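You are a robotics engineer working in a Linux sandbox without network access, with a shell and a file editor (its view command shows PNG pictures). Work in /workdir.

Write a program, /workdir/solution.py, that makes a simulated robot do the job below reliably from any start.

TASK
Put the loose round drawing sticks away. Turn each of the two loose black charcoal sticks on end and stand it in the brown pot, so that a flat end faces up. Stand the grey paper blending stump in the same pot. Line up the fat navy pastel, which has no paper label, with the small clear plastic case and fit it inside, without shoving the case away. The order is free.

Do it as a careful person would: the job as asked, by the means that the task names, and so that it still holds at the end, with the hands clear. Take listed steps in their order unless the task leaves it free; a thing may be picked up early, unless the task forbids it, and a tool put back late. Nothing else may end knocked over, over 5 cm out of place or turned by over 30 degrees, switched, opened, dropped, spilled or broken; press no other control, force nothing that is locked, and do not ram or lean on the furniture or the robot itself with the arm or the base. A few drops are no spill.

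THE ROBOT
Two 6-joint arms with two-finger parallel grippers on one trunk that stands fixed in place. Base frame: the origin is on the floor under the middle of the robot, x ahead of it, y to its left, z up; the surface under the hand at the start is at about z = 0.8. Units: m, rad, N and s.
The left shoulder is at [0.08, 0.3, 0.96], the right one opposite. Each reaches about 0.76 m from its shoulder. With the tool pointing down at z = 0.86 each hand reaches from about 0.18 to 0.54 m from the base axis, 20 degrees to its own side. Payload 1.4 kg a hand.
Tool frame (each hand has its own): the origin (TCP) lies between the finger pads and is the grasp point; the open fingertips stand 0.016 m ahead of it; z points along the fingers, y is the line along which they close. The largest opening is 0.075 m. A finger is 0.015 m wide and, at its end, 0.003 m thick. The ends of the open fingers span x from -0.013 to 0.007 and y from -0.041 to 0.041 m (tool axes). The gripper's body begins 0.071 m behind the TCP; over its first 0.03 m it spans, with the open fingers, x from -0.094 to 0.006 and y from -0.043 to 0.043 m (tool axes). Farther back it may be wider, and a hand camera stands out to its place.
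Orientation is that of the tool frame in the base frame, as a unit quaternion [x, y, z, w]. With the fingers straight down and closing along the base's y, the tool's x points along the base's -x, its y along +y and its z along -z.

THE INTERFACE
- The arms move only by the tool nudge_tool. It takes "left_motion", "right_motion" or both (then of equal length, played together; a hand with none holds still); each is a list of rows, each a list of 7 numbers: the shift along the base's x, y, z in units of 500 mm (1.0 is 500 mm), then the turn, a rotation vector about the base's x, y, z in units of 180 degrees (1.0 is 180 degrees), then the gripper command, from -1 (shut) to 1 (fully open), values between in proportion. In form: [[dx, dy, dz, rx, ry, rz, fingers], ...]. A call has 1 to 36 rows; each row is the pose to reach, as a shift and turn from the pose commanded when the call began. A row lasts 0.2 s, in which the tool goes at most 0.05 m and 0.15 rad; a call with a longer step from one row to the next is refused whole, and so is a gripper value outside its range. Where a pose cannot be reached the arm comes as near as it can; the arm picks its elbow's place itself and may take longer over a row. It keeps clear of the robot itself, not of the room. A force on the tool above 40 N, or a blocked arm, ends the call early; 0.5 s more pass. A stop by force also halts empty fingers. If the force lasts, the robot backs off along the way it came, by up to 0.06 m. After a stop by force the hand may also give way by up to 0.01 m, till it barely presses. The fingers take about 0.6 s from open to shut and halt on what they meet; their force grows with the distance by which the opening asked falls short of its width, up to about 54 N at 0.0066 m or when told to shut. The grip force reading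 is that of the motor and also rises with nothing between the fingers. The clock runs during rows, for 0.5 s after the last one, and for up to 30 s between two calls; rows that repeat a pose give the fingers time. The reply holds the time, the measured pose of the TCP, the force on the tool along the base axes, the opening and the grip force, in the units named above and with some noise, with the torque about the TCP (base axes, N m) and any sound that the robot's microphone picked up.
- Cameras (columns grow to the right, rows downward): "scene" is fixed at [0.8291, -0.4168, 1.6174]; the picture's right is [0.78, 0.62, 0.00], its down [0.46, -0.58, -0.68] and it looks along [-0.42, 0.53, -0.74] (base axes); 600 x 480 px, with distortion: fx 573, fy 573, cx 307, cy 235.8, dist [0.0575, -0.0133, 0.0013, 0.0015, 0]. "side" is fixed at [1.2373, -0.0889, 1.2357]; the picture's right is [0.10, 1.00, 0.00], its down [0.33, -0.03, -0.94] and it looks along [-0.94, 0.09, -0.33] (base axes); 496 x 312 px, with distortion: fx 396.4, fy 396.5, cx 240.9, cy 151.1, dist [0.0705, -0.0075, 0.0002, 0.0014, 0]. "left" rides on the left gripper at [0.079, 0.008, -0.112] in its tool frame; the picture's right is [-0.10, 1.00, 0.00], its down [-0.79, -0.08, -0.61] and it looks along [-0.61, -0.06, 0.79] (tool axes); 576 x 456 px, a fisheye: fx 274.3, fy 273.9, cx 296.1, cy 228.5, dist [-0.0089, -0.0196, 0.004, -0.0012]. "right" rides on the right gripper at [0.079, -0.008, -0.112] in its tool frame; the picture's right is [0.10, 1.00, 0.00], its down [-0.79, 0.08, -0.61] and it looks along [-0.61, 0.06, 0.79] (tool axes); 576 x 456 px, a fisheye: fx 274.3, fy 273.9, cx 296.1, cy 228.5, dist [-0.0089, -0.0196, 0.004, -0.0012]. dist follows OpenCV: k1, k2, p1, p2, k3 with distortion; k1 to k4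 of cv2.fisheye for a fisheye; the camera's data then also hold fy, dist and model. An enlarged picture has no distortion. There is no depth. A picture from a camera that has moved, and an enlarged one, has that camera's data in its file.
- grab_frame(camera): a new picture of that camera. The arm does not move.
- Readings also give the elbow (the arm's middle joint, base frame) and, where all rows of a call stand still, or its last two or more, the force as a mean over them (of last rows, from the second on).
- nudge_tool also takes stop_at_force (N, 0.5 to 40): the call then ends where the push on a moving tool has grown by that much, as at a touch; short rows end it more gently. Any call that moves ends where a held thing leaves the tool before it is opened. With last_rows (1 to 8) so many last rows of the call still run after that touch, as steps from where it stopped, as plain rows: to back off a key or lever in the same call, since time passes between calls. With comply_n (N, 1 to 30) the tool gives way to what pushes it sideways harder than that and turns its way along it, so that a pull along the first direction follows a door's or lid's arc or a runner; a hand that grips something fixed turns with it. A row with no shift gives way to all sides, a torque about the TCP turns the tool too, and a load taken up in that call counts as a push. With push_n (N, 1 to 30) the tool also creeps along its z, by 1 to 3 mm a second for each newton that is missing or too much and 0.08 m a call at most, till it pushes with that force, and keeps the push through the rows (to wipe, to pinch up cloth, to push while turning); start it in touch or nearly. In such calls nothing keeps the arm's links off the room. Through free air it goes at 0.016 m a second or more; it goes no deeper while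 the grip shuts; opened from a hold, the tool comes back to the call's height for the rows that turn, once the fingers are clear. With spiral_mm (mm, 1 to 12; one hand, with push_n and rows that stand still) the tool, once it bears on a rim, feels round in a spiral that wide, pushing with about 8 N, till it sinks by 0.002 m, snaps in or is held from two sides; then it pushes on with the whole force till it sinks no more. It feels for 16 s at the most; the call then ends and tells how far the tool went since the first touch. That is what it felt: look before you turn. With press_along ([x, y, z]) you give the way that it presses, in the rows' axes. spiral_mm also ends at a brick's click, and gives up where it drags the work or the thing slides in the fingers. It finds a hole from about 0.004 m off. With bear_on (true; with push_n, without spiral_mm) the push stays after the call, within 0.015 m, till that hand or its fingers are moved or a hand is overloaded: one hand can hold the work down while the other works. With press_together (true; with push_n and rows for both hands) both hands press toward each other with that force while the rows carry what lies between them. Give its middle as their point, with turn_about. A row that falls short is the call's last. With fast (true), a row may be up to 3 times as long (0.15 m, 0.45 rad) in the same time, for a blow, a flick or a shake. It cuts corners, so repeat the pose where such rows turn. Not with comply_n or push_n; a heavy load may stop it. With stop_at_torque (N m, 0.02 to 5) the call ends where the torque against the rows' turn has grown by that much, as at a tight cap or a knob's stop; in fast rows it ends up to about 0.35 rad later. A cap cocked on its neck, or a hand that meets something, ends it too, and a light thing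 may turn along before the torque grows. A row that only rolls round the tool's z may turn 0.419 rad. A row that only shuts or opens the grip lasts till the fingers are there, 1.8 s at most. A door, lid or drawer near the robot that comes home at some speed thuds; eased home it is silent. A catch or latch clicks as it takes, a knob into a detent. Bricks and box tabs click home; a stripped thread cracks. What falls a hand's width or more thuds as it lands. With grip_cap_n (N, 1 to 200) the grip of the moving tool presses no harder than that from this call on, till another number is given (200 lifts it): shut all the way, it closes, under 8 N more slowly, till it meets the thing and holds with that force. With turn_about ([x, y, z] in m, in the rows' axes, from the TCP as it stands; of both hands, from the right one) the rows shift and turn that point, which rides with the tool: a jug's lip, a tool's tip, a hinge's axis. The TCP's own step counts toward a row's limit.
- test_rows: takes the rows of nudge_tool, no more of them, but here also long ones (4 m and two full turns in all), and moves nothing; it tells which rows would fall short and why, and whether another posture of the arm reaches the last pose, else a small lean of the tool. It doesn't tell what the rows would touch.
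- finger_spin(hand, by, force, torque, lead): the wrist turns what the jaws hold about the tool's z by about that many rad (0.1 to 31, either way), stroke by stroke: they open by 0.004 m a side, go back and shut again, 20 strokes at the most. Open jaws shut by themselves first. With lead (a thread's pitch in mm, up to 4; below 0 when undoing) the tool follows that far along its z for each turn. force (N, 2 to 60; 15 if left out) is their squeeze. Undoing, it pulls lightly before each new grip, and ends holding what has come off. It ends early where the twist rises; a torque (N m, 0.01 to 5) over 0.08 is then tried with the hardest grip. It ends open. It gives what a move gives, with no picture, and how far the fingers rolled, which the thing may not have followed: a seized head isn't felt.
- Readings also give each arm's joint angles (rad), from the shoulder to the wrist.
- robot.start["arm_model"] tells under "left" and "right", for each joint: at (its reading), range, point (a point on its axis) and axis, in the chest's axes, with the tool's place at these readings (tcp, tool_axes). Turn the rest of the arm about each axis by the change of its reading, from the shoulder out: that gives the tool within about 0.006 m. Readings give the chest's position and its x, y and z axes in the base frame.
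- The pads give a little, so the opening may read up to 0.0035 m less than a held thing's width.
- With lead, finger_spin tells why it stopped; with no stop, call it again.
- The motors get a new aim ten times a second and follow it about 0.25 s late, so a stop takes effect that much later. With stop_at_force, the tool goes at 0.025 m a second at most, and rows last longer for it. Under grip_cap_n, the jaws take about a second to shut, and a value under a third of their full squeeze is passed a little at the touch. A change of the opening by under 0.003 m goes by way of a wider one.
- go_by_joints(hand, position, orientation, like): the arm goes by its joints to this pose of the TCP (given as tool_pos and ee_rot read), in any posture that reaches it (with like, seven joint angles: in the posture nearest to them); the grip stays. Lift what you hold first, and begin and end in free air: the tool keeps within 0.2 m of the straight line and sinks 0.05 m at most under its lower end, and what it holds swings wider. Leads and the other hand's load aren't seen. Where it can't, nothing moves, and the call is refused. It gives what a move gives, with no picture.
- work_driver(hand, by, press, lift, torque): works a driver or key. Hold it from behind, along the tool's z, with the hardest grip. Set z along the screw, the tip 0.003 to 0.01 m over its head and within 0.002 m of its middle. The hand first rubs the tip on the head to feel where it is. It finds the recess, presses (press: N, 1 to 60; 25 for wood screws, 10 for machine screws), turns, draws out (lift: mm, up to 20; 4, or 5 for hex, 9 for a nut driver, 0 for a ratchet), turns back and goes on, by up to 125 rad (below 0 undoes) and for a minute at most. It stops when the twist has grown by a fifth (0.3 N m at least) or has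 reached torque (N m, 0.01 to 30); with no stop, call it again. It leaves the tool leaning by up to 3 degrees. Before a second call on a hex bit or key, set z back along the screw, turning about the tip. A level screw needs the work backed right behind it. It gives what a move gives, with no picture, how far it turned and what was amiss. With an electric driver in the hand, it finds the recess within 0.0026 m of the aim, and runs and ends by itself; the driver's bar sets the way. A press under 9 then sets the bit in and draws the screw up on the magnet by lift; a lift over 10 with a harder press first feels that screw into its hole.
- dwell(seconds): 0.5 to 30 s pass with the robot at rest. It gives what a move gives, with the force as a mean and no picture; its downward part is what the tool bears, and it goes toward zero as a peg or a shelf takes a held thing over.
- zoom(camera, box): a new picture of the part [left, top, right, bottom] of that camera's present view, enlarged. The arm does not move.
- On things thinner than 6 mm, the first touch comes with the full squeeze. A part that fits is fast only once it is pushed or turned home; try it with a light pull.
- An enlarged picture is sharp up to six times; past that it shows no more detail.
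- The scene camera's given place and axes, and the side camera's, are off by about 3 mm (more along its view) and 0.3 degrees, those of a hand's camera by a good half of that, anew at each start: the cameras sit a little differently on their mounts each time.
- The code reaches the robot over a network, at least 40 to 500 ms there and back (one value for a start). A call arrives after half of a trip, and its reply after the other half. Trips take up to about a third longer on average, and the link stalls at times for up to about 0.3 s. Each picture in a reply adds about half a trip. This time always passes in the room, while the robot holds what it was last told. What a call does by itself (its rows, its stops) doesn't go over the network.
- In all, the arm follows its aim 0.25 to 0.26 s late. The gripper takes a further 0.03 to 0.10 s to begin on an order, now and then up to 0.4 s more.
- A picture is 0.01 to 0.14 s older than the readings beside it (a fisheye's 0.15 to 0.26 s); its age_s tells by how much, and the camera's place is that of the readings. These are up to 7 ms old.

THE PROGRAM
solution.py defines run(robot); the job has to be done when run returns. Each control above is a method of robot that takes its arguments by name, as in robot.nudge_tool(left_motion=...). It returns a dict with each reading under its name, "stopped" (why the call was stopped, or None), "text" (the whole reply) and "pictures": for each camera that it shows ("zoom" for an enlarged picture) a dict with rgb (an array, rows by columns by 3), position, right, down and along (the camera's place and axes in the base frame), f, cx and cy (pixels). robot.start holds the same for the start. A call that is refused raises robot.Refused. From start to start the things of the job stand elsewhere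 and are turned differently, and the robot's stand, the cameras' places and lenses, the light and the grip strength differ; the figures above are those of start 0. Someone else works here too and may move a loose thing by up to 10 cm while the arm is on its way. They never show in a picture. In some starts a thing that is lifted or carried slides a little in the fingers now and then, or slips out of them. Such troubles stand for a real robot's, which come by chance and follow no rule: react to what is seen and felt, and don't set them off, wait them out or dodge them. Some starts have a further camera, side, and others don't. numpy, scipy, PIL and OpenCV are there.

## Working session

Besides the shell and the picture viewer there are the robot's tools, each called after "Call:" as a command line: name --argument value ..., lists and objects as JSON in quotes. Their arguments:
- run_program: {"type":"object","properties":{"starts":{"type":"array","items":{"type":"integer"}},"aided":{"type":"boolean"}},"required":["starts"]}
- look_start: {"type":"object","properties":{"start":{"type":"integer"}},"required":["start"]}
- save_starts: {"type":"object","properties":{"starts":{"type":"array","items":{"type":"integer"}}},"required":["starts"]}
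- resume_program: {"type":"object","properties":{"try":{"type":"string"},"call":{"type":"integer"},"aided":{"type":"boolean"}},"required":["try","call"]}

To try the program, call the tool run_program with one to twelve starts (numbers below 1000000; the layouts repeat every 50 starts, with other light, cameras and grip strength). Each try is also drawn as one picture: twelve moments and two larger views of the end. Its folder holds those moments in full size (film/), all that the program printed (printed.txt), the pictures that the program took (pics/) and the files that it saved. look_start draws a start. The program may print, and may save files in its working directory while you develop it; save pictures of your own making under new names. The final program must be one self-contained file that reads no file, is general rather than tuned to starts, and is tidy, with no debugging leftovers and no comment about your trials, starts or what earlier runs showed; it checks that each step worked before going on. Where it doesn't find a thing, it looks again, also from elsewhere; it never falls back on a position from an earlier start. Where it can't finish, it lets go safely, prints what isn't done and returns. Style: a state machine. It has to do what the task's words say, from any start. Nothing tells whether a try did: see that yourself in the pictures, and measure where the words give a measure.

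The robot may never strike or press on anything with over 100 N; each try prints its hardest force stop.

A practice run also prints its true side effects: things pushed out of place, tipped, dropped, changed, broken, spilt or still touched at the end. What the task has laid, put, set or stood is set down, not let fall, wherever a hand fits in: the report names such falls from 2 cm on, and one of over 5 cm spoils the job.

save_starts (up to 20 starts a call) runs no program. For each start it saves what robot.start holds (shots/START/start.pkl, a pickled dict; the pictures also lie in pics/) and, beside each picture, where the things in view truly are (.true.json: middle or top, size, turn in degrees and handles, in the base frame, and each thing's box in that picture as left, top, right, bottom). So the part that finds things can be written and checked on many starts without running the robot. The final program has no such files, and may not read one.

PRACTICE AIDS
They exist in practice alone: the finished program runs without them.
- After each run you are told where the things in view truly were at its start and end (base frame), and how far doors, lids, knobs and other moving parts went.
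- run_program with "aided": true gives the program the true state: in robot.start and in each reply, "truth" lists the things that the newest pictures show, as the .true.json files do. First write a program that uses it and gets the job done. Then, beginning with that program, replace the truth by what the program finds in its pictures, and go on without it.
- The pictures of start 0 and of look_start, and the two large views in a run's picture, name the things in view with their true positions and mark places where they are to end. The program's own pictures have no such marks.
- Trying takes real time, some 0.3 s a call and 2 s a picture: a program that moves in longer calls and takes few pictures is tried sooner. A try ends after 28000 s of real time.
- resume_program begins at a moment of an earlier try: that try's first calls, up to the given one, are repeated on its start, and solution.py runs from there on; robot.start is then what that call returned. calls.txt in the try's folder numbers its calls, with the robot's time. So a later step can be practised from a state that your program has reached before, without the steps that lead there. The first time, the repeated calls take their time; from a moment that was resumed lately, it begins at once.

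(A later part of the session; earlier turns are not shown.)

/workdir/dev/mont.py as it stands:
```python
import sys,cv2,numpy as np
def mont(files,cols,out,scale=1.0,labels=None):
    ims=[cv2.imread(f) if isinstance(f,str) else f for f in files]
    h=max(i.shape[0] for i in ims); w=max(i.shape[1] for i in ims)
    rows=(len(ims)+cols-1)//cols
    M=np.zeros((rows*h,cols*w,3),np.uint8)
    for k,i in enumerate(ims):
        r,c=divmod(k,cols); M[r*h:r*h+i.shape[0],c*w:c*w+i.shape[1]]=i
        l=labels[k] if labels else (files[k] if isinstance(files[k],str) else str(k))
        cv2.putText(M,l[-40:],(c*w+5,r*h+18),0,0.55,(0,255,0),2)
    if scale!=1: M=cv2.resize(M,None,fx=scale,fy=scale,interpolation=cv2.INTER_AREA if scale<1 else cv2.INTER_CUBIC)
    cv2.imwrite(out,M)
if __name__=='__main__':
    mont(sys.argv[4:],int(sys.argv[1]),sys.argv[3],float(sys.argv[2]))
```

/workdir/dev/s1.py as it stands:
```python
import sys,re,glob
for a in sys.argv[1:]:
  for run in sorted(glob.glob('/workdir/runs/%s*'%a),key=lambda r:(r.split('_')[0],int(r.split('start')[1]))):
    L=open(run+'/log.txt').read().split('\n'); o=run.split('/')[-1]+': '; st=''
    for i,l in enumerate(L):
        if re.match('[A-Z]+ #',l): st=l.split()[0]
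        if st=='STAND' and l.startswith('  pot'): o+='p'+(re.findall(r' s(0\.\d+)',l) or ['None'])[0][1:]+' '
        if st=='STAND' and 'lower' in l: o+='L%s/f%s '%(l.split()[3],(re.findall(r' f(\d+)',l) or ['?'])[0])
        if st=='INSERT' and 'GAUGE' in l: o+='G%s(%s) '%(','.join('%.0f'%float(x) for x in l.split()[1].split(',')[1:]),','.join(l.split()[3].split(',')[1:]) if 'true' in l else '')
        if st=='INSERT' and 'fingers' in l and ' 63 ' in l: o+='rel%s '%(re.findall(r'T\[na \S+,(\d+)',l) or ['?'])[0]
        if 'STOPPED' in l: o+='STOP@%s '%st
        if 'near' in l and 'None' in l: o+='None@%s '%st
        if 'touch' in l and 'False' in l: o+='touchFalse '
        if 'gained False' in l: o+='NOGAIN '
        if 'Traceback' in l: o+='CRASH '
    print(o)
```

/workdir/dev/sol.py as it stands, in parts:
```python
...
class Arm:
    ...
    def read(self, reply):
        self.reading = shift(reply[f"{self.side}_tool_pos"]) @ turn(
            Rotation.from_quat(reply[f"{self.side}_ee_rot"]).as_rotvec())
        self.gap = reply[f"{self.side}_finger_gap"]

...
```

Call:
run_program --starts '[30,45,38,43,39,13,23,25]' --aided true

```text
start 30: the program ran to its end; ended at 279 s after 139 calls; force stops 0; side effects: none; picture: runs/013_start30/film.png
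truly, at the start (base frame, m): charcoal stick middle [0.592, 0.187, 0.805], turned 73.0 degrees; brush water pot middle [0.69, 0.171, 0.842], turned -76.0 degrees; charcoal stick middle [0.417, 0.248, 0.805], turned -94.0 degrees; paper blending stump middle [0.511, 0.23, 0.807], turned 121.0 degrees; fat pastel middle [0.462, -0.087, 0.811], turned 54.0 degrees; clear case top [0.601, 0.049, 0.804], turned 176.0 degrees; green working pastel middle [0.694, 0.277, 0.812], turned -7.0 degrees; blue working pastel middle [0.694, 0.349, 0.812], turned -7.0 degrees; square pastel middle [0.66, -0.451, 0.815], turned -90.0 degrees; pastel dish middle [0.7, 0.33, 0.807], turned -94.0 degrees; yellow working pastel middle [0.706, 0.313, 0.812], turned -1.0 degrees; red working pastel middle [0.706, 0.385, 0.812], turned -1.0 degrees; square pastel middle [0.68, -0.45, 0.815], turned -90.0 degrees; clear pastel case middle [0.601, 0.049, 0.813], turned 176.0 degrees; square pastel middle [0.66, -0.498, 0.815], turned -89.0 degrees; square pastel middle [0.68, -0.498, 0.814], turned -90.0 degrees
truly, at the end (base frame, m): charcoal stick middle [0.678, 0.164, 0.86], turned 69.0 degrees; brush water pot middle [0.69, 0.171, 0.842], turned -76.0 degrees; charcoal stick middle [0.712, 0.179, 0.865], turned 55.0 degrees; paper blending stump middle [0.7, 0.175, 0.876], turned -16.0 degrees; fat pastel middle [0.606, 0.049, 0.815], turned -4.0 degrees; clear case top [0.595, 0.049, 0.804], turned 176.0 degrees
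Everything is put away.
ap gr st ap gr st ap gr st re st ap gr al in t=274

start 45: the program ran to its end; ended at 395 s after 178 calls; force stops 0; side effects: none; picture: runs/013_start45/film.png
truly, at the start (base frame, m): charcoal stick middle [0.549, 0.071, 0.805], turned 94.0 degrees; brush water pot middle [0.796, 0.073, 0.842], turned 143.0 degrees; charcoal stick middle [0.498, 0.24, 0.805], turned -87.0 degrees; paper blending stump middle [0.456, 0.077, 0.807], turned 117.0 degrees; fat pastel middle [0.396, -0.177, 0.811], turned 137.0 degrees; clear case top [0.551, -0.026, 0.804], turned 4.0 degrees; blue working pastel middle [0.644, 0.299, 0.812], turned -7.0 degrees; green working pastel middle [0.644, 0.227, 0.812], turned -7.0 degrees; pastel dish middle [0.65, 0.28, 0.807], turned -94.0 degrees; red working pastel middle [0.656, 0.335, 0.812], turned -1.0 degrees; yellow working pastel middle [0.656, 0.263, 0.812], turned -1.0 degrees; square pastel middle [0.61, -0.501, 0.815], turned -90.0 degrees; square pastel middle [0.63, -0.5, 0.815], turned -90.0 degrees; clear pastel case middle [0.551, -0.026, 0.813], turned 4.0 degrees; square pastel middle [0.61, -0.548, 0.815], turned -89.0 degrees; sanguine pastel pencil middle [0.69, 0.47, 0.804], turned -2.0 degrees
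truly, at the end (base frame, m): charcoal stick middle [0.793, 0.052, 0.864], turned -115.0 degrees; brush water pot middle [0.796, 0.073, 0.842], turned 143.0 degrees; charcoal stick middle [0.779, 0.076, 0.861], turned -57.0 degrees; paper blending stump middle [0.79, 0.079, 0.87], turned -4.0 degrees; fat pastel middle [0.552, -0.021, 0.815], turned -175.0 degrees; clear case top [0.546, -0.023, 0.804], turned 4.0 degrees; square pastel middle [0.61, -0.501, 0.815], turned -90.0 degrees; square pastel middle [0.61, -0.454, 0.815], turned -90.0 degrees; square pastel middle [0.61, -0.548, 0.815], turned -89.0 degrees; square pastel middle [0.63, -0.5, 0.815], turned -90.0 degrees; square pastel middle [0.63, -0.454, 0.815], turned -89.0 degrees; square pastel middle [0.63, -0.548, 0.814], turned -90.0 degrees
Everything is put away.
ap gr st ap gr st re st ap gr la ap gr st ap gr al in t=389

start 38: the program ran to its end; ended at 320 s after 146 calls; force stops 0; side effects: none; picture: runs/013_start38/film.png
truly, at the start (base frame, m): charcoal stick middle [0.574, 0.077, 0.805], turned -73.0 degrees; brush water pot middle [0.721, -0.067, 0.842], turned -164.0 degrees; charcoal stick middle [0.511, 0.023, 0.805], turned 87.0 degrees; paper blending stump middle [0.443, 0.152, 0.807], turned -19.0 degrees; fat pastel middle [0.395, -0.252, 0.811], turned 15.0 degrees; clear case top [0.541, -0.215, 0.804], turned -45.0 degrees; clear pastel case middle [0.541, -0.215, 0.813], turned -45.0 degrees; blue working pastel middle [0.694, 0.249, 0.812], turned -7.0 degrees; red working pastel middle [0.706, 0.285, 0.812], turned -1.0 degrees; pastel dish middle [0.7, 0.23, 0.807], turned -94.0 degrees; yellow working pastel middle [0.706, 0.213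, 0.812], turned -1.0 degrees; green working pastel middle [0.694, 0.177, 0.812], turned -7.0 degrees; square pastel middle [0.66, -0.504, 0.815], turned -90.0 degrees; square pastel middle [0.68, -0.504, 0.815], turned -89.0 degrees; square pastel middle [0.66, -0.551, 0.815], turned -90.0 degrees; square pastel middle [0.7, -0.503, 0.815], turned -90.0 degrees
truly, at the end (base frame, m): charcoal stick middle [0.737, -0.073, 0.862], turned -18.0 degrees; brush water pot middle [0.721, -0.067, 0.842], turned -164.0 degrees; charcoal stick middle [0.734, -0.053, 0.861], turned -82.0 degrees; paper blending stump middle [0.718, -0.085, 0.868], turned 123.0 degrees; fat pastel middle [0.541, -0.216, 0.815], turned -46.0 degrees; clear case top [0.54, -0.213, 0.804], turned -46.0 degrees; clear pastel case middle [0.54, -0.213, 0.813], turned -46.0 degrees
Everything is put away.
ap gr st ap gr al in ap gr st ap gr la ap gr st t=314

start 43: the program ran to its end; ended at 363 s after 158 calls; force stops 0; side effects: none; picture: runs/013_start43/film.png
truly, at the start (base frame, m): charcoal stick middle [0.521, 0.06, 0.805], turned 62.0 degrees; brush water pot middle [0.781, -0.079, 0.842], turned -147.0 degrees; charcoal stick middle [0.445, 0.052, 0.805], turned -69.0 degrees; paper blending stump middle [0.431, 0.187, 0.807], turned 13.0 degrees; fat pastel middle [0.408, -0.07, 0.811], turned -96.0 degrees; clear case top [0.438, -0.22, 0.804], turned -121.0 degrees; clear pastel case middle [0.438, -0.22, 0.813], turned -121.0 degrees; blue working pastel middle [0.644, 0.249, 0.812], turned -7.0 degrees; red working pastel middle [0.656, 0.285, 0.812], turned -1.0 degrees; pastel dish middle [0.65, 0.23, 0.807], turned -94.0 degrees;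 yellow working pastel middle [0.656, 0.213, 0.812], turned -1.0 degrees; green working pastel middle [0.644, 0.177, 0.812], turned -7.0 degrees; square pastel middle [0.61, -0.504, 0.815], turned -90.0 degrees; square pastel middle [0.63, -0.504, 0.815], turned -89.0 degrees; sanguine pastel pencil middle [0.69, 0.42, 0.804], turned -2.0 degrees; square pastel middle [0.65, -0.503, 0.815], turned -90.0 degrees
truly, at the end (base frame, m): charcoal stick middle [0.791, -0.095, 0.863], turned 128.0 degrees; brush water pot middle [0.781, -0.079, 0.842], turned -147.0 degrees; charcoal stick middle [0.777, -0.061, 0.861], turned 53.0 degrees; paper blending stump middle [0.768, -0.085, 0.876], turned 116.0 degrees; fat pastel middle [0.436, -0.222, 0.815], turned -123.0 degrees; clear case top [0.438, -0.22, 0.804], turned -121.0 degrees; clear pastel case middle [0.438, -0.22, 0.813], turned -121.0 degrees; square pastel middle [0.61, -0.504, 0.815], turned -90.0 degrees; square pastel middle [0.61, -0.551, 0.815], turned -90.0 degrees; square pastel middle [0.61, -0.598, 0.815], turned -89.0 degrees; square pastel middle [0.63, -0.504, 0.815], turned -89.0 degrees; square pastel middle [0.63, -0.55, 0.815], turned -90.0 degrees
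Everything is put away.
ap gr st ap gr al in ap gr la ap gr st ap gr la ap gr st t=357

start 39: the program ran to its end; ended at 612 s after 247 calls; force stops 0; side effects: clear case was pushed out of place; jumbo navy is still touched; clear case was dropped, not set down; picture: runs/013_start39/film.png
truly, at the start (base frame, m): charcoal stick middle [0.47, -0.056, 0.805], turned 10.0 degrees; brush water pot middle [0.78, 0.037, 0.842], turned 157.0 degrees; charcoal stick middle [0.385, 0.02, 0.805], turned -6.0 degrees; paper blending stump middle [0.301, 0.174, 0.807], turned 101.0 degrees; fat pastel middle [0.375, -0.062, 0.811], turned -86.0 degrees; clear case top [0.382, -0.197, 0.804], turned 119.0 degrees; clear pastel case middle [0.382, -0.197, 0.813], turned 119.0 degrees; blue working pastel middle [0.594, 0.249, 0.812], turned -7.0 degrees; red working pastel middle [0.606, 0.285, 0.812], turned -1.0 degrees; pastel dish middle [0.6, 0.23, 0.807], turned -94.0 degrees; yellow working pastel middle [0.606, 0.213, 0.812], turned -1.0 degrees; green working pastel middle [0.594, 0.177, 0.812], turned -7.0 degrees; square pastel middle [0.56, -0.504, 0.815], turned -90.0 degrees; sanguine pastel pencil middle [0.64, 0.42, 0.804], turned -2.0 degrees; square pastel middle [0.58, -0.504, 0.815], turned -89.0 degrees; indigo pastel pencil middle [0.64, 0.455, 0.804], turned 2.0 degrees
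truly, at the end (base frame, m): charcoal stick middle [0.776, 0.055, 0.862], turned -55.0 degrees; brush water pot middle [0.771, 0.037, 0.842], turned 155.0 degrees; charcoal stick middle [0.747, 0.035, 0.866], turned -169.0 degrees; paper blending stump middle [0.775, 0.024, 0.866], turned 101.0 degrees; fat pastel middle [0.215, -0.481, 0.936], turned -134.0 degrees; square pastel middle [0.56, -0.504, 0.815], turned -90.0 degrees; square pastel middle [0.56, -0.551, 0.815], turned -90.0 degrees; square pastel middle [0.56, -0.598, 0.815], turned -89.0 degrees; square pastel middle [0.58, -0.504, 0.815], turned -89.0 degrees; square pastel middle [0.58, -0.55, 0.815], turned -90.0 degrees; square pastel middle [0.6, -0.503, 0.815], turned -90.0 degrees; square pastel middle [0.6, -0.55, 0.815], turned -90.0 degrees; square pastel middle [0.62, -0.503, 0.815], turned -90.0 degrees; square pastel middle [0.62, -0.551, 0.815], turned -90.0 degrees; indigo pastel pencil middle [0.64, 0.455, 0.804], turned 2.0 degrees; sanguine pastel pencil middle [0.64, 0.42, 0.804], turned -2.0 degrees
truly, parts that move: easel desk turns from 0 (shut) to 50 (open) degrees: -0 at the start, -0 to -0 on the way, -0 at the end
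Not done: the navy pastel is not seen to lie in its case
ap gr st la ap gr st la ap gr st ap gr st ap gr al in ap gr st t=611

start 13: the program ran to its end; ended at 365 s after 181 calls; force stops 0; side effects: none; picture: runs/013_start13/film.png
truly, at the start (base frame, m): charcoal stick middle [0.473, 0.058, 0.805], turned -166.0 degrees; brush water pot middle [0.664, 0.018, 0.842], turned 160.0 degrees; charcoal stick middle [0.355, 0.271, 0.805], turned 9.0 degrees; paper blending stump middle [0.265, 0.25, 0.807], turned 86.0 degrees; fat pastel middle [0.377, -0.002, 0.811], turned 150.0 degrees; clear case top [0.339, -0.132, 0.804], turned 126.0 degrees; clear pastel case middle [0.339, -0.132, 0.813], turned 126.0 degrees; square pastel middle [0.56, -0.404, 0.815], turned -90.0 degrees; green working pastel middle [0.594, 0.277, 0.812], turned -7.0 degrees; blue working pastel middle [0.594, 0.349, 0.812], turned -7.0 degrees; square pastel middle [0.58, -0.404, 0.815], turned -89.0 degrees; yellow working pastel middle [0.606, 0.313, 0.812], turned -1.0 degrees; pastel dish middle [0.6, 0.33, 0.807], turned -94.0 degrees; square pastel middle [0.56, -0.451, 0.815], turned -90.0 degrees; red working pastel middle [0.606, 0.385, 0.812], turned -1.0 degrees; square pastel middle [0.6, -0.403, 0.815], turned -90.0 degrees
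truly, at the end (base frame, m): charcoal stick middle [0.654, 0.013, 0.859], turned 36.0 degrees; brush water pot middle [0.664, 0.018, 0.842], turned 160.0 degrees; charcoal stick middle [0.673, 0.035, 0.861], turned 112.0 degrees; paper blending stump middle [0.673, -0.004, 0.875], turned -80.0 degrees; fat pastel middle [0.339, -0.132, 0.815], turned 128.0 degrees; clear case top [0.341, -0.133, 0.804], turned 128.0 degrees; square pastel middle [0.56, -0.451, 0.815], turned -90.0 degrees; square pastel middle [0.56, -0.498, 0.815], turned -89.0 degrees; square pastel middle [0.56, -0.404, 0.815], turned -90.0 degrees; square pastel middle [0.56, -0.544, 0.815], turned -90.0 degrees; clear pastel case middle [0.341, -0.133, 0.813], turned 128.0 degrees; square pastel middle [0.58, -0.45, 0.815], turned -90.0 degrees; square pastel middle [0.58, -0.498, 0.814], turned -90.0 degrees; square pastel middle [0.56, -0.592, 0.815], turned -90.0 degrees; square pastel middle [0.58, -0.404, 0.815], turned -89.0 degrees; square pastel middle [0.58, -0.545, 0.814], turned -90.0 degrees
Everything is put away.
ap gr st ap gr la ap gr st ap gr al in ap gr ap gr ap gr st t=361

start 23: the program ran to its end; ended at 344 s after 165 calls; force stops 0; side effects: clear case was pushed out of place; picture: runs/013_start23/film.png
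truly, at the start (base frame, m): charcoal stick middle [0.529, 0.087, 0.805], turned -157.0 degrees; brush water pot middle [0.798, 0.099, 0.842], turned 79.0 degrees; charcoal stick middle [0.48, 0.197, 0.805], turned -61.0 degrees; paper blending stump middle [0.339, 0.282, 0.807], turned 57.0 degrees; fat pastel middle [0.341, -0.03, 0.811], turned 112.0 degrees; clear case top [0.522, -0.124, 0.804], turned 121.0 degrees; clear pastel case middle [0.522, -0.124, 0.813], turned 121.0 degrees; square pastel middle [0.61, -0.404, 0.815], turned -90.0 degrees; green working pastel middle [0.644, 0.277, 0.812], turned -7.0 degrees; blue working pastel middle [0.644, 0.349, 0.812], turned -7.0 degrees; square pastel middle [0.63, -0.404, 0.815], turned -89.0 degrees; pastel dish middle [0.65, 0.33, 0.807], turned -94.0 degrees; yellow working pastel middle [0.656, 0.313, 0.812], turned -1.0 degrees; square pastel middle [0.61, -0.451, 0.815], turned -90.0 degrees; red working pastel middle [0.656, 0.385, 0.812], turned -1.0 degrees; square pastel middle [0.65, -0.403, 0.815], turned -90.0 degrees
truly, at the end (base frame, m): charcoal stick middle [0.817, 0.11, 0.864], turned -164.0 degrees; brush water pot middle [0.798, 0.099, 0.842], turned 79.0 degrees; charcoal stick middle [0.788, 0.108, 0.86], turned -80.0 degrees; paper blending stump middle [0.788, 0.088, 0.867], turned -159.0 degrees; fat pastel middle [0.351, -0.023, 0.815], turned 115.0 degrees; clear case top [0.351, -0.027, 0.804], turned 115.0 degrees; square pastel middle [0.61, -0.451, 0.815], turned -90.0 degrees; square pastel middle [0.61, -0.498, 0.815], turned -89.0 degrees; square pastel middle [0.61, -0.404, 0.815], turned -90.0 degrees; square pastel middle [0.61, -0.544, 0.815], turned -90.0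 degrees; square pastel middle [0.61, -0.592, 0.815], turned -90.0 degrees; square pastel middle [0.63, -0.45, 0.815], turned -90.0 degrees; square pastel middle [0.63, -0.498, 0.814], turned -90.0 degrees; square pastel middle [0.63, -0.404, 0.815], turned -89.0 degrees; square pastel middle [0.63, -0.545, 0.814], turned -90.0 degrees; square pastel middle [0.63, -0.592, 0.815], turned -90.0 degrees
Everything is put away.
ap gr st ap gr al in re la ap gr st ap gr la ap gr st t=340

start 25: the program ran to its end; ended at 619 s after 294 calls; force stops 0; side effects: none; picture: runs/013_start25/film.png
truly, at the start (base frame, m): charcoal stick middle [0.46, 0.134, 0.805], turned -61.0 degrees; brush water pot middle [0.766, 0.075, 0.842], turned -133.0 degrees; charcoal stick middle [0.433, -0.012, 0.805], turned -132.0 degrees; paper blending stump middle [0.355, -0.019, 0.807], turned 91.0 degrees; fat pastel middle [0.3, -0.069, 0.811], turned 169.0 degrees; clear case top [0.401, -0.23, 0.804], turned 88.0 degrees; clear pastel case middle [0.401, -0.23, 0.813], turned 88.0 degrees; blue working pastel middle [0.594, 0.299, 0.812], turned -7.0 degrees; pastel dish middle [0.6, 0.28, 0.807], turned -94.0 degrees; green working pastel middle [0.594, 0.227, 0.812], turned -7.0 degrees; red working pastel middle [0.606, 0.335, 0.812], turned -1.0 degrees; yellow working pastel middle [0.606, 0.263, 0.812], turned -1.0 degrees; square pastel middle [0.56, -0.454, 0.815], turned -90.0 degrees; square pastel middle [0.58, -0.454, 0.815], turned -89.0 degrees; square pastel middle [0.6, -0.453, 0.815], turned -90.0 degrees; square pastel middle [0.56, -0.501, 0.815], turned -90.0 degrees
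truly, at the end (base frame, m): charcoal stick middle [0.768, 0.052, 0.864], turned -28.0 degrees; brush water pot middle [0.766, 0.075, 0.842], turned -133.0 degrees; charcoal stick middle [0.779, 0.076, 0.86], turned 163.0 degrees; paper blending stump middle [0.744, 0.069, 0.874], turned -174.0 degrees; fat pastel middle [0.399, -0.234, 0.815], turned 90.0 degrees; clear case top [0.398, -0.232, 0.804], turned 90.0 degrees; clear pastel case middle [0.398, -0.232, 0.813], turned 90.0 degrees; square pastel middle [0.56, -0.454, 0.815], turned -90.0 degrees; square pastel middle [0.56, -0.501, 0.815], turned -90.0 degrees; square pastel middle [0.56, -0.548, 0.815], turned -89.0 degrees; square pastel middle [0.58, -0.454, 0.815], turned -89.0 degrees; square pastel middle [0.58, -0.5, 0.815], turned -90.0 degrees; square pastel middle [0.56, -0.594, 0.815], turned -90.0 degrees; square pastel middle [0.58, -0.548, 0.814], turned -90.0 degrees; square pastel middle [0.56, -0.642, 0.815], turned -90.0 degrees; square pastel middle [0.6, -0.453, 0.815], turned -90.0 degrees
STOP 104 stopped in row 1 (right hand): the held thing left the tool; the commanded pose 
Everything is put away.
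ap gr st ap gr st la ap gr st la ap gr ap gr st la ap gr st la ap gr al in ap gr st ap gr ap gr st la ap gr st t=612
```

```bash
cd /workdir && python3 dev/s1.py 013; for s in 39 23; do echo "== $s"; awk '/^ALIGN/{f=1} /^SURVEY/{f=0} f' runs/013_start$s/log.txt | grep -v -e 'near #' | cut -c1-175 | tail -22; done
```

```text
013_start13: p.65 L2.0/f809 p.64 L-0.8/f804 G2,12(1,8) G-0,4(-1,4) rel819 p.55 L3.4/f803 
013_start23: p.67 L0.9/f804 G1,14(0,14) G-6,2(-2,6) touchFalse p.75 L-0.1/f803 p.66 L0.3/f805 
013_start25: p.74 L-1.5/f825 p.69 p.71 STOP@GRIP p.65 p.71 G1,14(-1,15) G2,5(-0,4) rel819 p.68 L0.2/f807 touchFalse p.57 p.53 L4.8/f802 
013_start30: p.75 L1.4/f804 p.64 L-0.9/f804 p.68 L78.3/f881 p.68 L1.1/f808 G1,22(3,22) G-7,12(-1,8) G-0,7(-0,9) rel824 
013_start38: p.68 L-0.6/f804 G0,14(-2,15) G2,0(1,1) rel816 p.85 L4.6/f805 p.75 L0.9/f809 
013_start39: p.71 p.71 p.59 L2.0/f810 p.50 L1.2/f803 G-2,19(-8,12) G9,19(0,6) G8,17(-0,6) G-0,6(-0,6) rel824 None@INSERT p.53 L19.7/f822 L18.1/f821 
013_start43: p.67 L0.6/f806 G-1,8(0,10) rel824 p.73 L-5.3/f807 p.62 L-1.6/f811 
013_start45: p.60 L2.6/f804 p.70 L102.9/f917 p.71 L2.0/f805 p.77 L3.5/f803 G1,17(2,19) G-2,8(-0,7) rel835 
== 39
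INSERT #139 t=345
  go #140 miss -12.2,-6.1,-7.8  T[na 396,-189,833 y-60 t24] T[cl 389,-193,819 y119 t26]
  held #141 -0.1,1.1,6.0 -> -4.6,-0.4,9.7 b-0->-0 s0.65  true-in-tool -7,4,1 wt0  T[na 396,-189,833 y-59 t24]
  case #141 cl 398,-198,802 y118 s0.60  T[cl 389,-193,819 y119 t27]
  GAUGE 6.9,-1.5,18.9 true 0,-8,12 ct27
  wiggle #142 384,-200,824  T[na 387,-196,824 y-60 t22] T[cl 389,-199,816 y119 t10]
  held #143 -4.6,-0.4,9.7 -> -2.3,-0.1,7.0 b-0->-0 s0.61  true-in-tool -5,2,1 wt1  T[na 387,-196,824 y-60 t22]
  case #143 cl 398,-203,797 y116 s0.64  T[cl 389,-199,816 y119 t10]
  GAUGE 8.2,8.6,18.7 true 4,0,6 ct10
  wiggle #144 384,-201,824  T[na 387,-196,824 y-60 t22] T[cl 389,-200,816 y119 t10]
  held #145 -2.3,-0.1,7.0 -> -2.3,-0.1,7.0 b-0->0 s0.60  true-in-tool -5,3,0 wt1  T[na 387,-196,824 y-60 t22]
  case #145 cl 397,-203,798 y116 s0.63  T[cl 389,-200,816 y119 t10]
  GAUGE 8.3,7.9,17.0 true 4,-0,6 ct10
  wiggle #146 384,-203,824  T[na 387,-198,824 y-60 t22] T[cl 389,-202,816 y119 t10]
  held #147 -2.3,-0.1,7.0 -> -2.7,0.4,8.0 b0->-0 s0.58  true-in-tool -5,3,0 wt0  T[na 387,-198,824 y-60 t22]
  case #147 cl 389,-204,808 y117 s0.68  T[cl 389,-202,816 y119 t10]
  GAUGE 4.1,-0.1,6.2 true 4,-0,6 ct10
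  go #148 miss -0.2,-0.2,8.1  T[na 387,-198,824 y-60 t22] T[cl 389,-202,816 y119 t9]
  fingers #149 63 gap 62.7 at 385,-204,824  T[na 387,-198,824 y-60 t22] T[cl 389,-202,816 y119 t9] =>  T[na 388,-196,818 y-61 t13] T[cl 388,-198,816 y119 t9]
  go #150 miss 10.9,0.5,9.8  T[na 377,-197,825 y-61 t11] T[cl 376,-199,823 y119 t12]
  fingers #151 75 gap 74.6 at 375,-205,834  T[na 377,-197,825 y-61 t11] T[cl 376,-199,823 y119 t12] =>  T[na 375,-193,826 y-61 t10] T[cl 373,-194,824 y119 t12]
  go #152 miss -0.7,-0.2,-0.1  T[na 375,-192,871 y-61 t10] T[cl 374,-194,869 y119 t12]
== 23
  GAUGE -0.3,1.4,24.9 true 1,2,26 ct0
  settle #63 r True to 513,-131,846 miss 0.2,0.5,0.7 gap51.0
  held #64 -2.6,1.8,7.7 -> -3.8,1.9,9.3 b-0->-0 s0.74  true-in-tool -6,2,10 wt0  T[na 519,-126,837 y120 t1]
  case #64 cl 516,-127,814 y120 s0.67  T[cl 520,-125,813 y122 t0]
  GAUGE -1.1,-0.1,20.9 true -0,1,22 ct0
INSERT #64 t=131
  go #65 miss -0.1,0.1,-2.4  T[na 519,-126,829 y121 t1] T[cl 519,-126,813 y121 t0]
  held #66 -3.8,1.9,9.3 -> -1.7,1.7,7.1 b-0->-0 s0.73  true-in-tool -7,1,9 wt0  T[na 519,-126,829 y121 t1]
  case #66 cl 515,-127,814 y120 s0.66  T[cl 519,-126,813 y121 t0]
  GAUGE -0.3,0.7,13.5 true 0,0,14 ct0
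  wiggle #67 515,-132,830  T[na 523,-127,822 y121 t1] T[cl 522,-129,814 y122 t1]
  held #68 -1.7,1.7,7.1 -> -6.4,2.2,12.4 b-0->-0 s0.65  true-in-tool -7,0,10 wt1  T[na 523,-127,822 y121 t1]
  case #68 cl 517,-129,815 y120 s0.65  T[cl 522,-129,814 y122 t1]
  GAUGE 0.5,-5.9,2.5 true 1,-2,6 ct1
  go #69 miss 6.1,2.4,14.7  T[na 516,-129,876 y121 t3] T[cl 515,-131,868 y122 t1]
RELOCATE #69 t=143
  swing #70 r True to 340,-29,879 miss -1.7,-3.2,-12.6 gap51.0
  spot cl 
LAY #75 t=147
  swing #76 r True to 340,-29,869 miss -2.0,-1.2,-4.7 gap51.0
  touch #79 False misread 25.2 miss -0.3,-0.3,5.1
  fingers #80 75 gap 74.7 at 341,-26,819  T[na 345,-22,836 y115 t3] T[cl 347,-21,813 y115 t0] =>  T[na 351,-23,815 y115 t98] T[cl 351,-26,813 y115 t0]
```

```bash
cd /workdir && awk '/^ALIGN/{f=1} /^INSERT/{f=0} f' runs/013_start39/log.txt | grep -v -e 'near #' | cut -c1-175 | tail -26; grep -A12 'plan na' runs/013_start39/log.txt | head -16 | cut -c1-150; python3 dev/e1.py 013_start39 139 141 143 147
```

```text
ALIGN #130 t=327
  swing #131 r True to 375,-200,876 miss -4.0,-0.7,-9.7 gap50.8
  held #132 -1.4,0.0,13.0 -> -0.6,0.9,6.3 b0->-0 s0.73  true-in-tool -6,4,3 wt0  T[na 382,-192,884 y-60 t8]
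  case #132 cl 377,-200,808 y117 s0.82  T[cl 382,-197,813 y119 t0]
  GAUGE 2.2,-3.2,69.4 true 4,-2,69 ct0
  settle #135 r True to 376,-201,845 miss 2.4,0.9,2.2 gap50.8
  held #136 -0.6,0.9,6.3 -> -0.4,0.6,6.4 b-0->-0 s0.75  true-in-tool -6,3,3 wt0  T[na 378,-196,841 y-61 t7]
  case #136 cl 380,-200,807 y117 s0.73  T[cl 382,-197,813 y119 t0]
  GAUGE 2.5,5.1,27.4 true 3,3,26 ct0
  settle #138 r True to 379,-201,839 miss -0.5,0.7,0.1 gap50.8
  held #139 -0.4,0.6,6.4 -> -0.1,1.1,6.0 b-0->-0 s0.75  true-in-tool -6,4,4 wt0  T[na 383,-195,836 y-61 t7]
  case #139 cl 380,-201,807 y117 s0.74  T[cl 382,-197,813 y119 t0]
  GAUGE 1.1,0.0,23.3 true 1,-2,21 ct0
  plan na 371,-63,812 y93 s0.76 right b0 r0 cost 0.0 
APPROACH #120 t=295
  swing #121 r True to 370,-64,869 miss -1.2,-0.3,-4.4 gap74.9
  near #122 na 374,-70,805 y93 s0.96 d 2.7,-6.2,-6.3  T[na 375,-62,811 y-86 t0]
GRIP #122 t=311
  settle #125 r True to 373,-70,818 miss -1.7,-1.0,-0.9 gap74.9
  near #126 na 376,-71,808 y93 s0.93 d 2.1,-0.9,3.0  T[na 375,-62,811 y-86 t0]
  settle #127 r True to 375,-71,821 miss -0.7,-0.6,0.3 gap74.9
  near #128 na 377,-71,807 y92 s0.97 d 0.7,0.0,-0.8  T[na 375,-62,811 y-86 t0]
  fingers #129 0 gap 50.8 at 374,-72,817  =>  T[na 376,-63,811 y-86 t1] T[cl 382,-197,813 y119 t0]
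ALIGN #130 t=327
  swing #131 r True to 375,-200,876 miss -4.0,-0.7,-9.7 gap50.8
  held #132 -1.4,0.0,13.0 -> -0.6,0.9,6.3 b0->-0 s0.73  true-in-tool -6,4,3 wt0  T[na 382,-192,884 y-60 t8]
```

View /tmp/e.png

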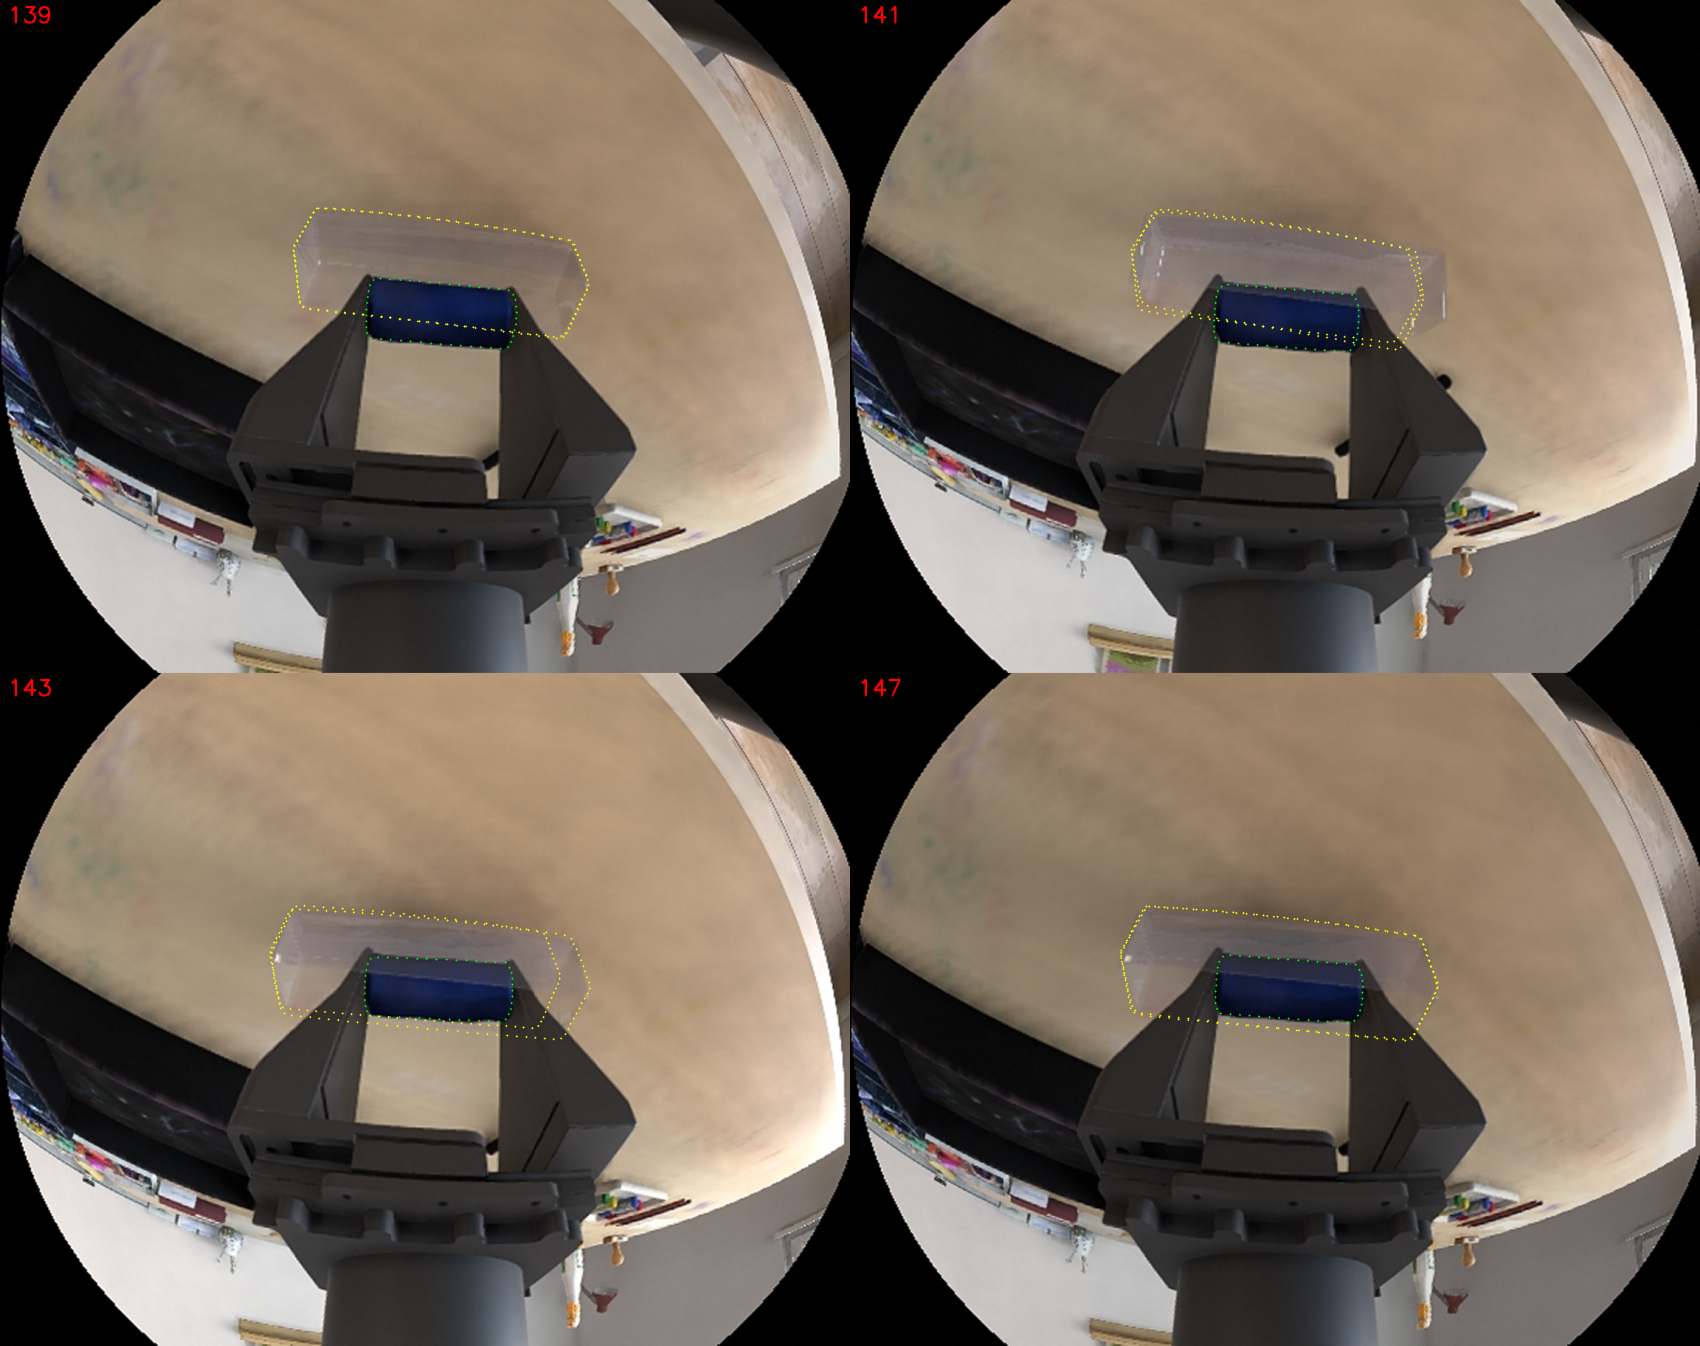

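```bash
cd /workdir && cat > dev/g1.py <<'E'
import sys,re,glob,numpy as np
for a in sys.argv[1:]:
  for run in sorted(glob.glob('/workdir/runs/%s*'%a)):
    L=open(run+'/log.txt').read().split('\n')
    for i,l in enumerate(L):
        if re.match(r'  fingers #\d+ 0 gap [45]',l) and L[i+1].startswith('ALIGN'):
            s=[x for x in L[:i] if x.startswith('  settle')][-1].split()
            at=np.array(s[5].split(','),float)-np.array(s[7].split(','),float)
            f=np.array(l.split()[6].split(','),float)
            h=[x.split() for x in L[i:i+30] if x.startswith('  held')][:3]
            print(run.split('/')[-1],'sink',np.round(f-at),'held',h[0][2],'->',*[q[4] for q in h])
E
python3 dev/g1.py 010 012 013
```

```text
010_start0 sink [-0. -1. -4.] held -1.9,0.0,11.7 -> 3.1,-1.3,4.9 4.3,-0.9,3.3 2.8,-1.7,5.4
010_start1 sink [-1. -3. -3.] held -2.9,0.0,13.5 -> -2.1,-0.8,9.3 -1.8,-0.6,8.9 -1.9,-0.6,10.0
010_start2 sink [ 0. -2. -1.] held -2.8,0.0,12.3 -> 0.2,-1.3,7.2 -0.2,-1.3,8.7 0.1,-1.3,7.7
010_start3 sink [-1. -1. -1.] held -2.2,0.0,12.2 -> 2.4,-1.2,8.7 1.8,-1.1,10.1 1.2,-1.1,10.3
010_start4 sink [-0.  0. -1.] held 0.4,0.0,11.0 -> 2.9,3.8,7.7 2.8,3.6,8.2 3.1,3.8,7.8
012_start1 sink [-1. -1. -1.] held -3.1,0.0,13.5 -> -1.9,-0.6,10.1 -0.8,0.8,11.4 -1.8,-0.9,10.9
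012_start10 sink [-1. -1. -2.] held -1.2,0.0,12.3 -> 0.5,-0.6,8.7 -0.3,-1.3,9.4 -0.5,-0.6,9.3
012_start14 sink [-0.  0.  0.] held -1.6,0.0,13.0 -> -1.1,1.4,16.2 0.7,2.0,14.4 0.4,1.5,14.8
012_start18 sink [1. 0. 0.] held -2.1,0.0,11.3 -> -2.0,-0.5,14.9 -1.3,-0.6,14.2 -1.3,-0.6,14.2
012_start21 sink [-1. -0. -3.] held -2.6,0.0,12.5 -> -5.0,-1.8,10.5 -0.8,-0.8,5.4 -0.6,-0.9,5.6
012_start4 sink [-1. -1. -2.] held -1.5,0.0,14.0 -> 1.0,3.6,8.8 1.3,4.0,9.0 0.8,3.8,8.7
012_start5 sink [-2. -2. -2.] held -2.8,0.0,13.2 -> -3.1,1.1,9.3 -3.9,0.9,10.0 -4.0,0.6,10.6
012_start7 sink [-3. -1. -5.] held -3.5,0.0,13.9 -> -5.5,0.2,7.8 -5.5,0.2,7.8 -5.2,0.4,7.4
013_start13 sink [-1.  0. -1.] held -0.1,0.0,14.3 -> 2.3,-0.2,8.7 2.8,-0.3,7.8 2.5,-0.3,8.2
013_start23 sink [-1. -0. -2.] held 0.2,0.0,11.9 -> -1.3,2.4,6.1 -4.1,2.7,9.0 -2.6,1.8,7.7
013_start25 sink [-1. -0. -2.] held -1.3,0.0,10.7 -> -0.9,1.7,7.2 -1.2,1.3,7.6 -0.9,1.5,7.2
013_start30 sink [-1.  0. -3.] held 0.3,0.0,10.6 -> -1.6,-2.2,6.9 -1.1,-1.9,6.1 -2.2,-2.0,7.8
013_start38 sink [-2. -0. -2.] held -1.1,0.0,12.2 -> 0.4,-0.2,6.1 0.6,-0.4,6.3 -0.5,-0.3,7.9
013_start39 sink [-2. -2. -4.] held -1.4,0.0,13.0 -> -0.6,0.9,6.3 -0.4,0.6,6.4 -0.1,1.1,6.0
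013_start43 sink [ 0. -1. -2.] held -0.7,0.0,13.3 -> -1.7,-2.2,12.2 0.3,-1.3,9.8 0.2,-1.8,9.8
013_start45 sink [-2.  1. -2.] held -3.4,0.0,14.2 -> 1.1,-1.5,4.8 -0.3,-2.3,6.8 -0.5,-1.6,7.3
```

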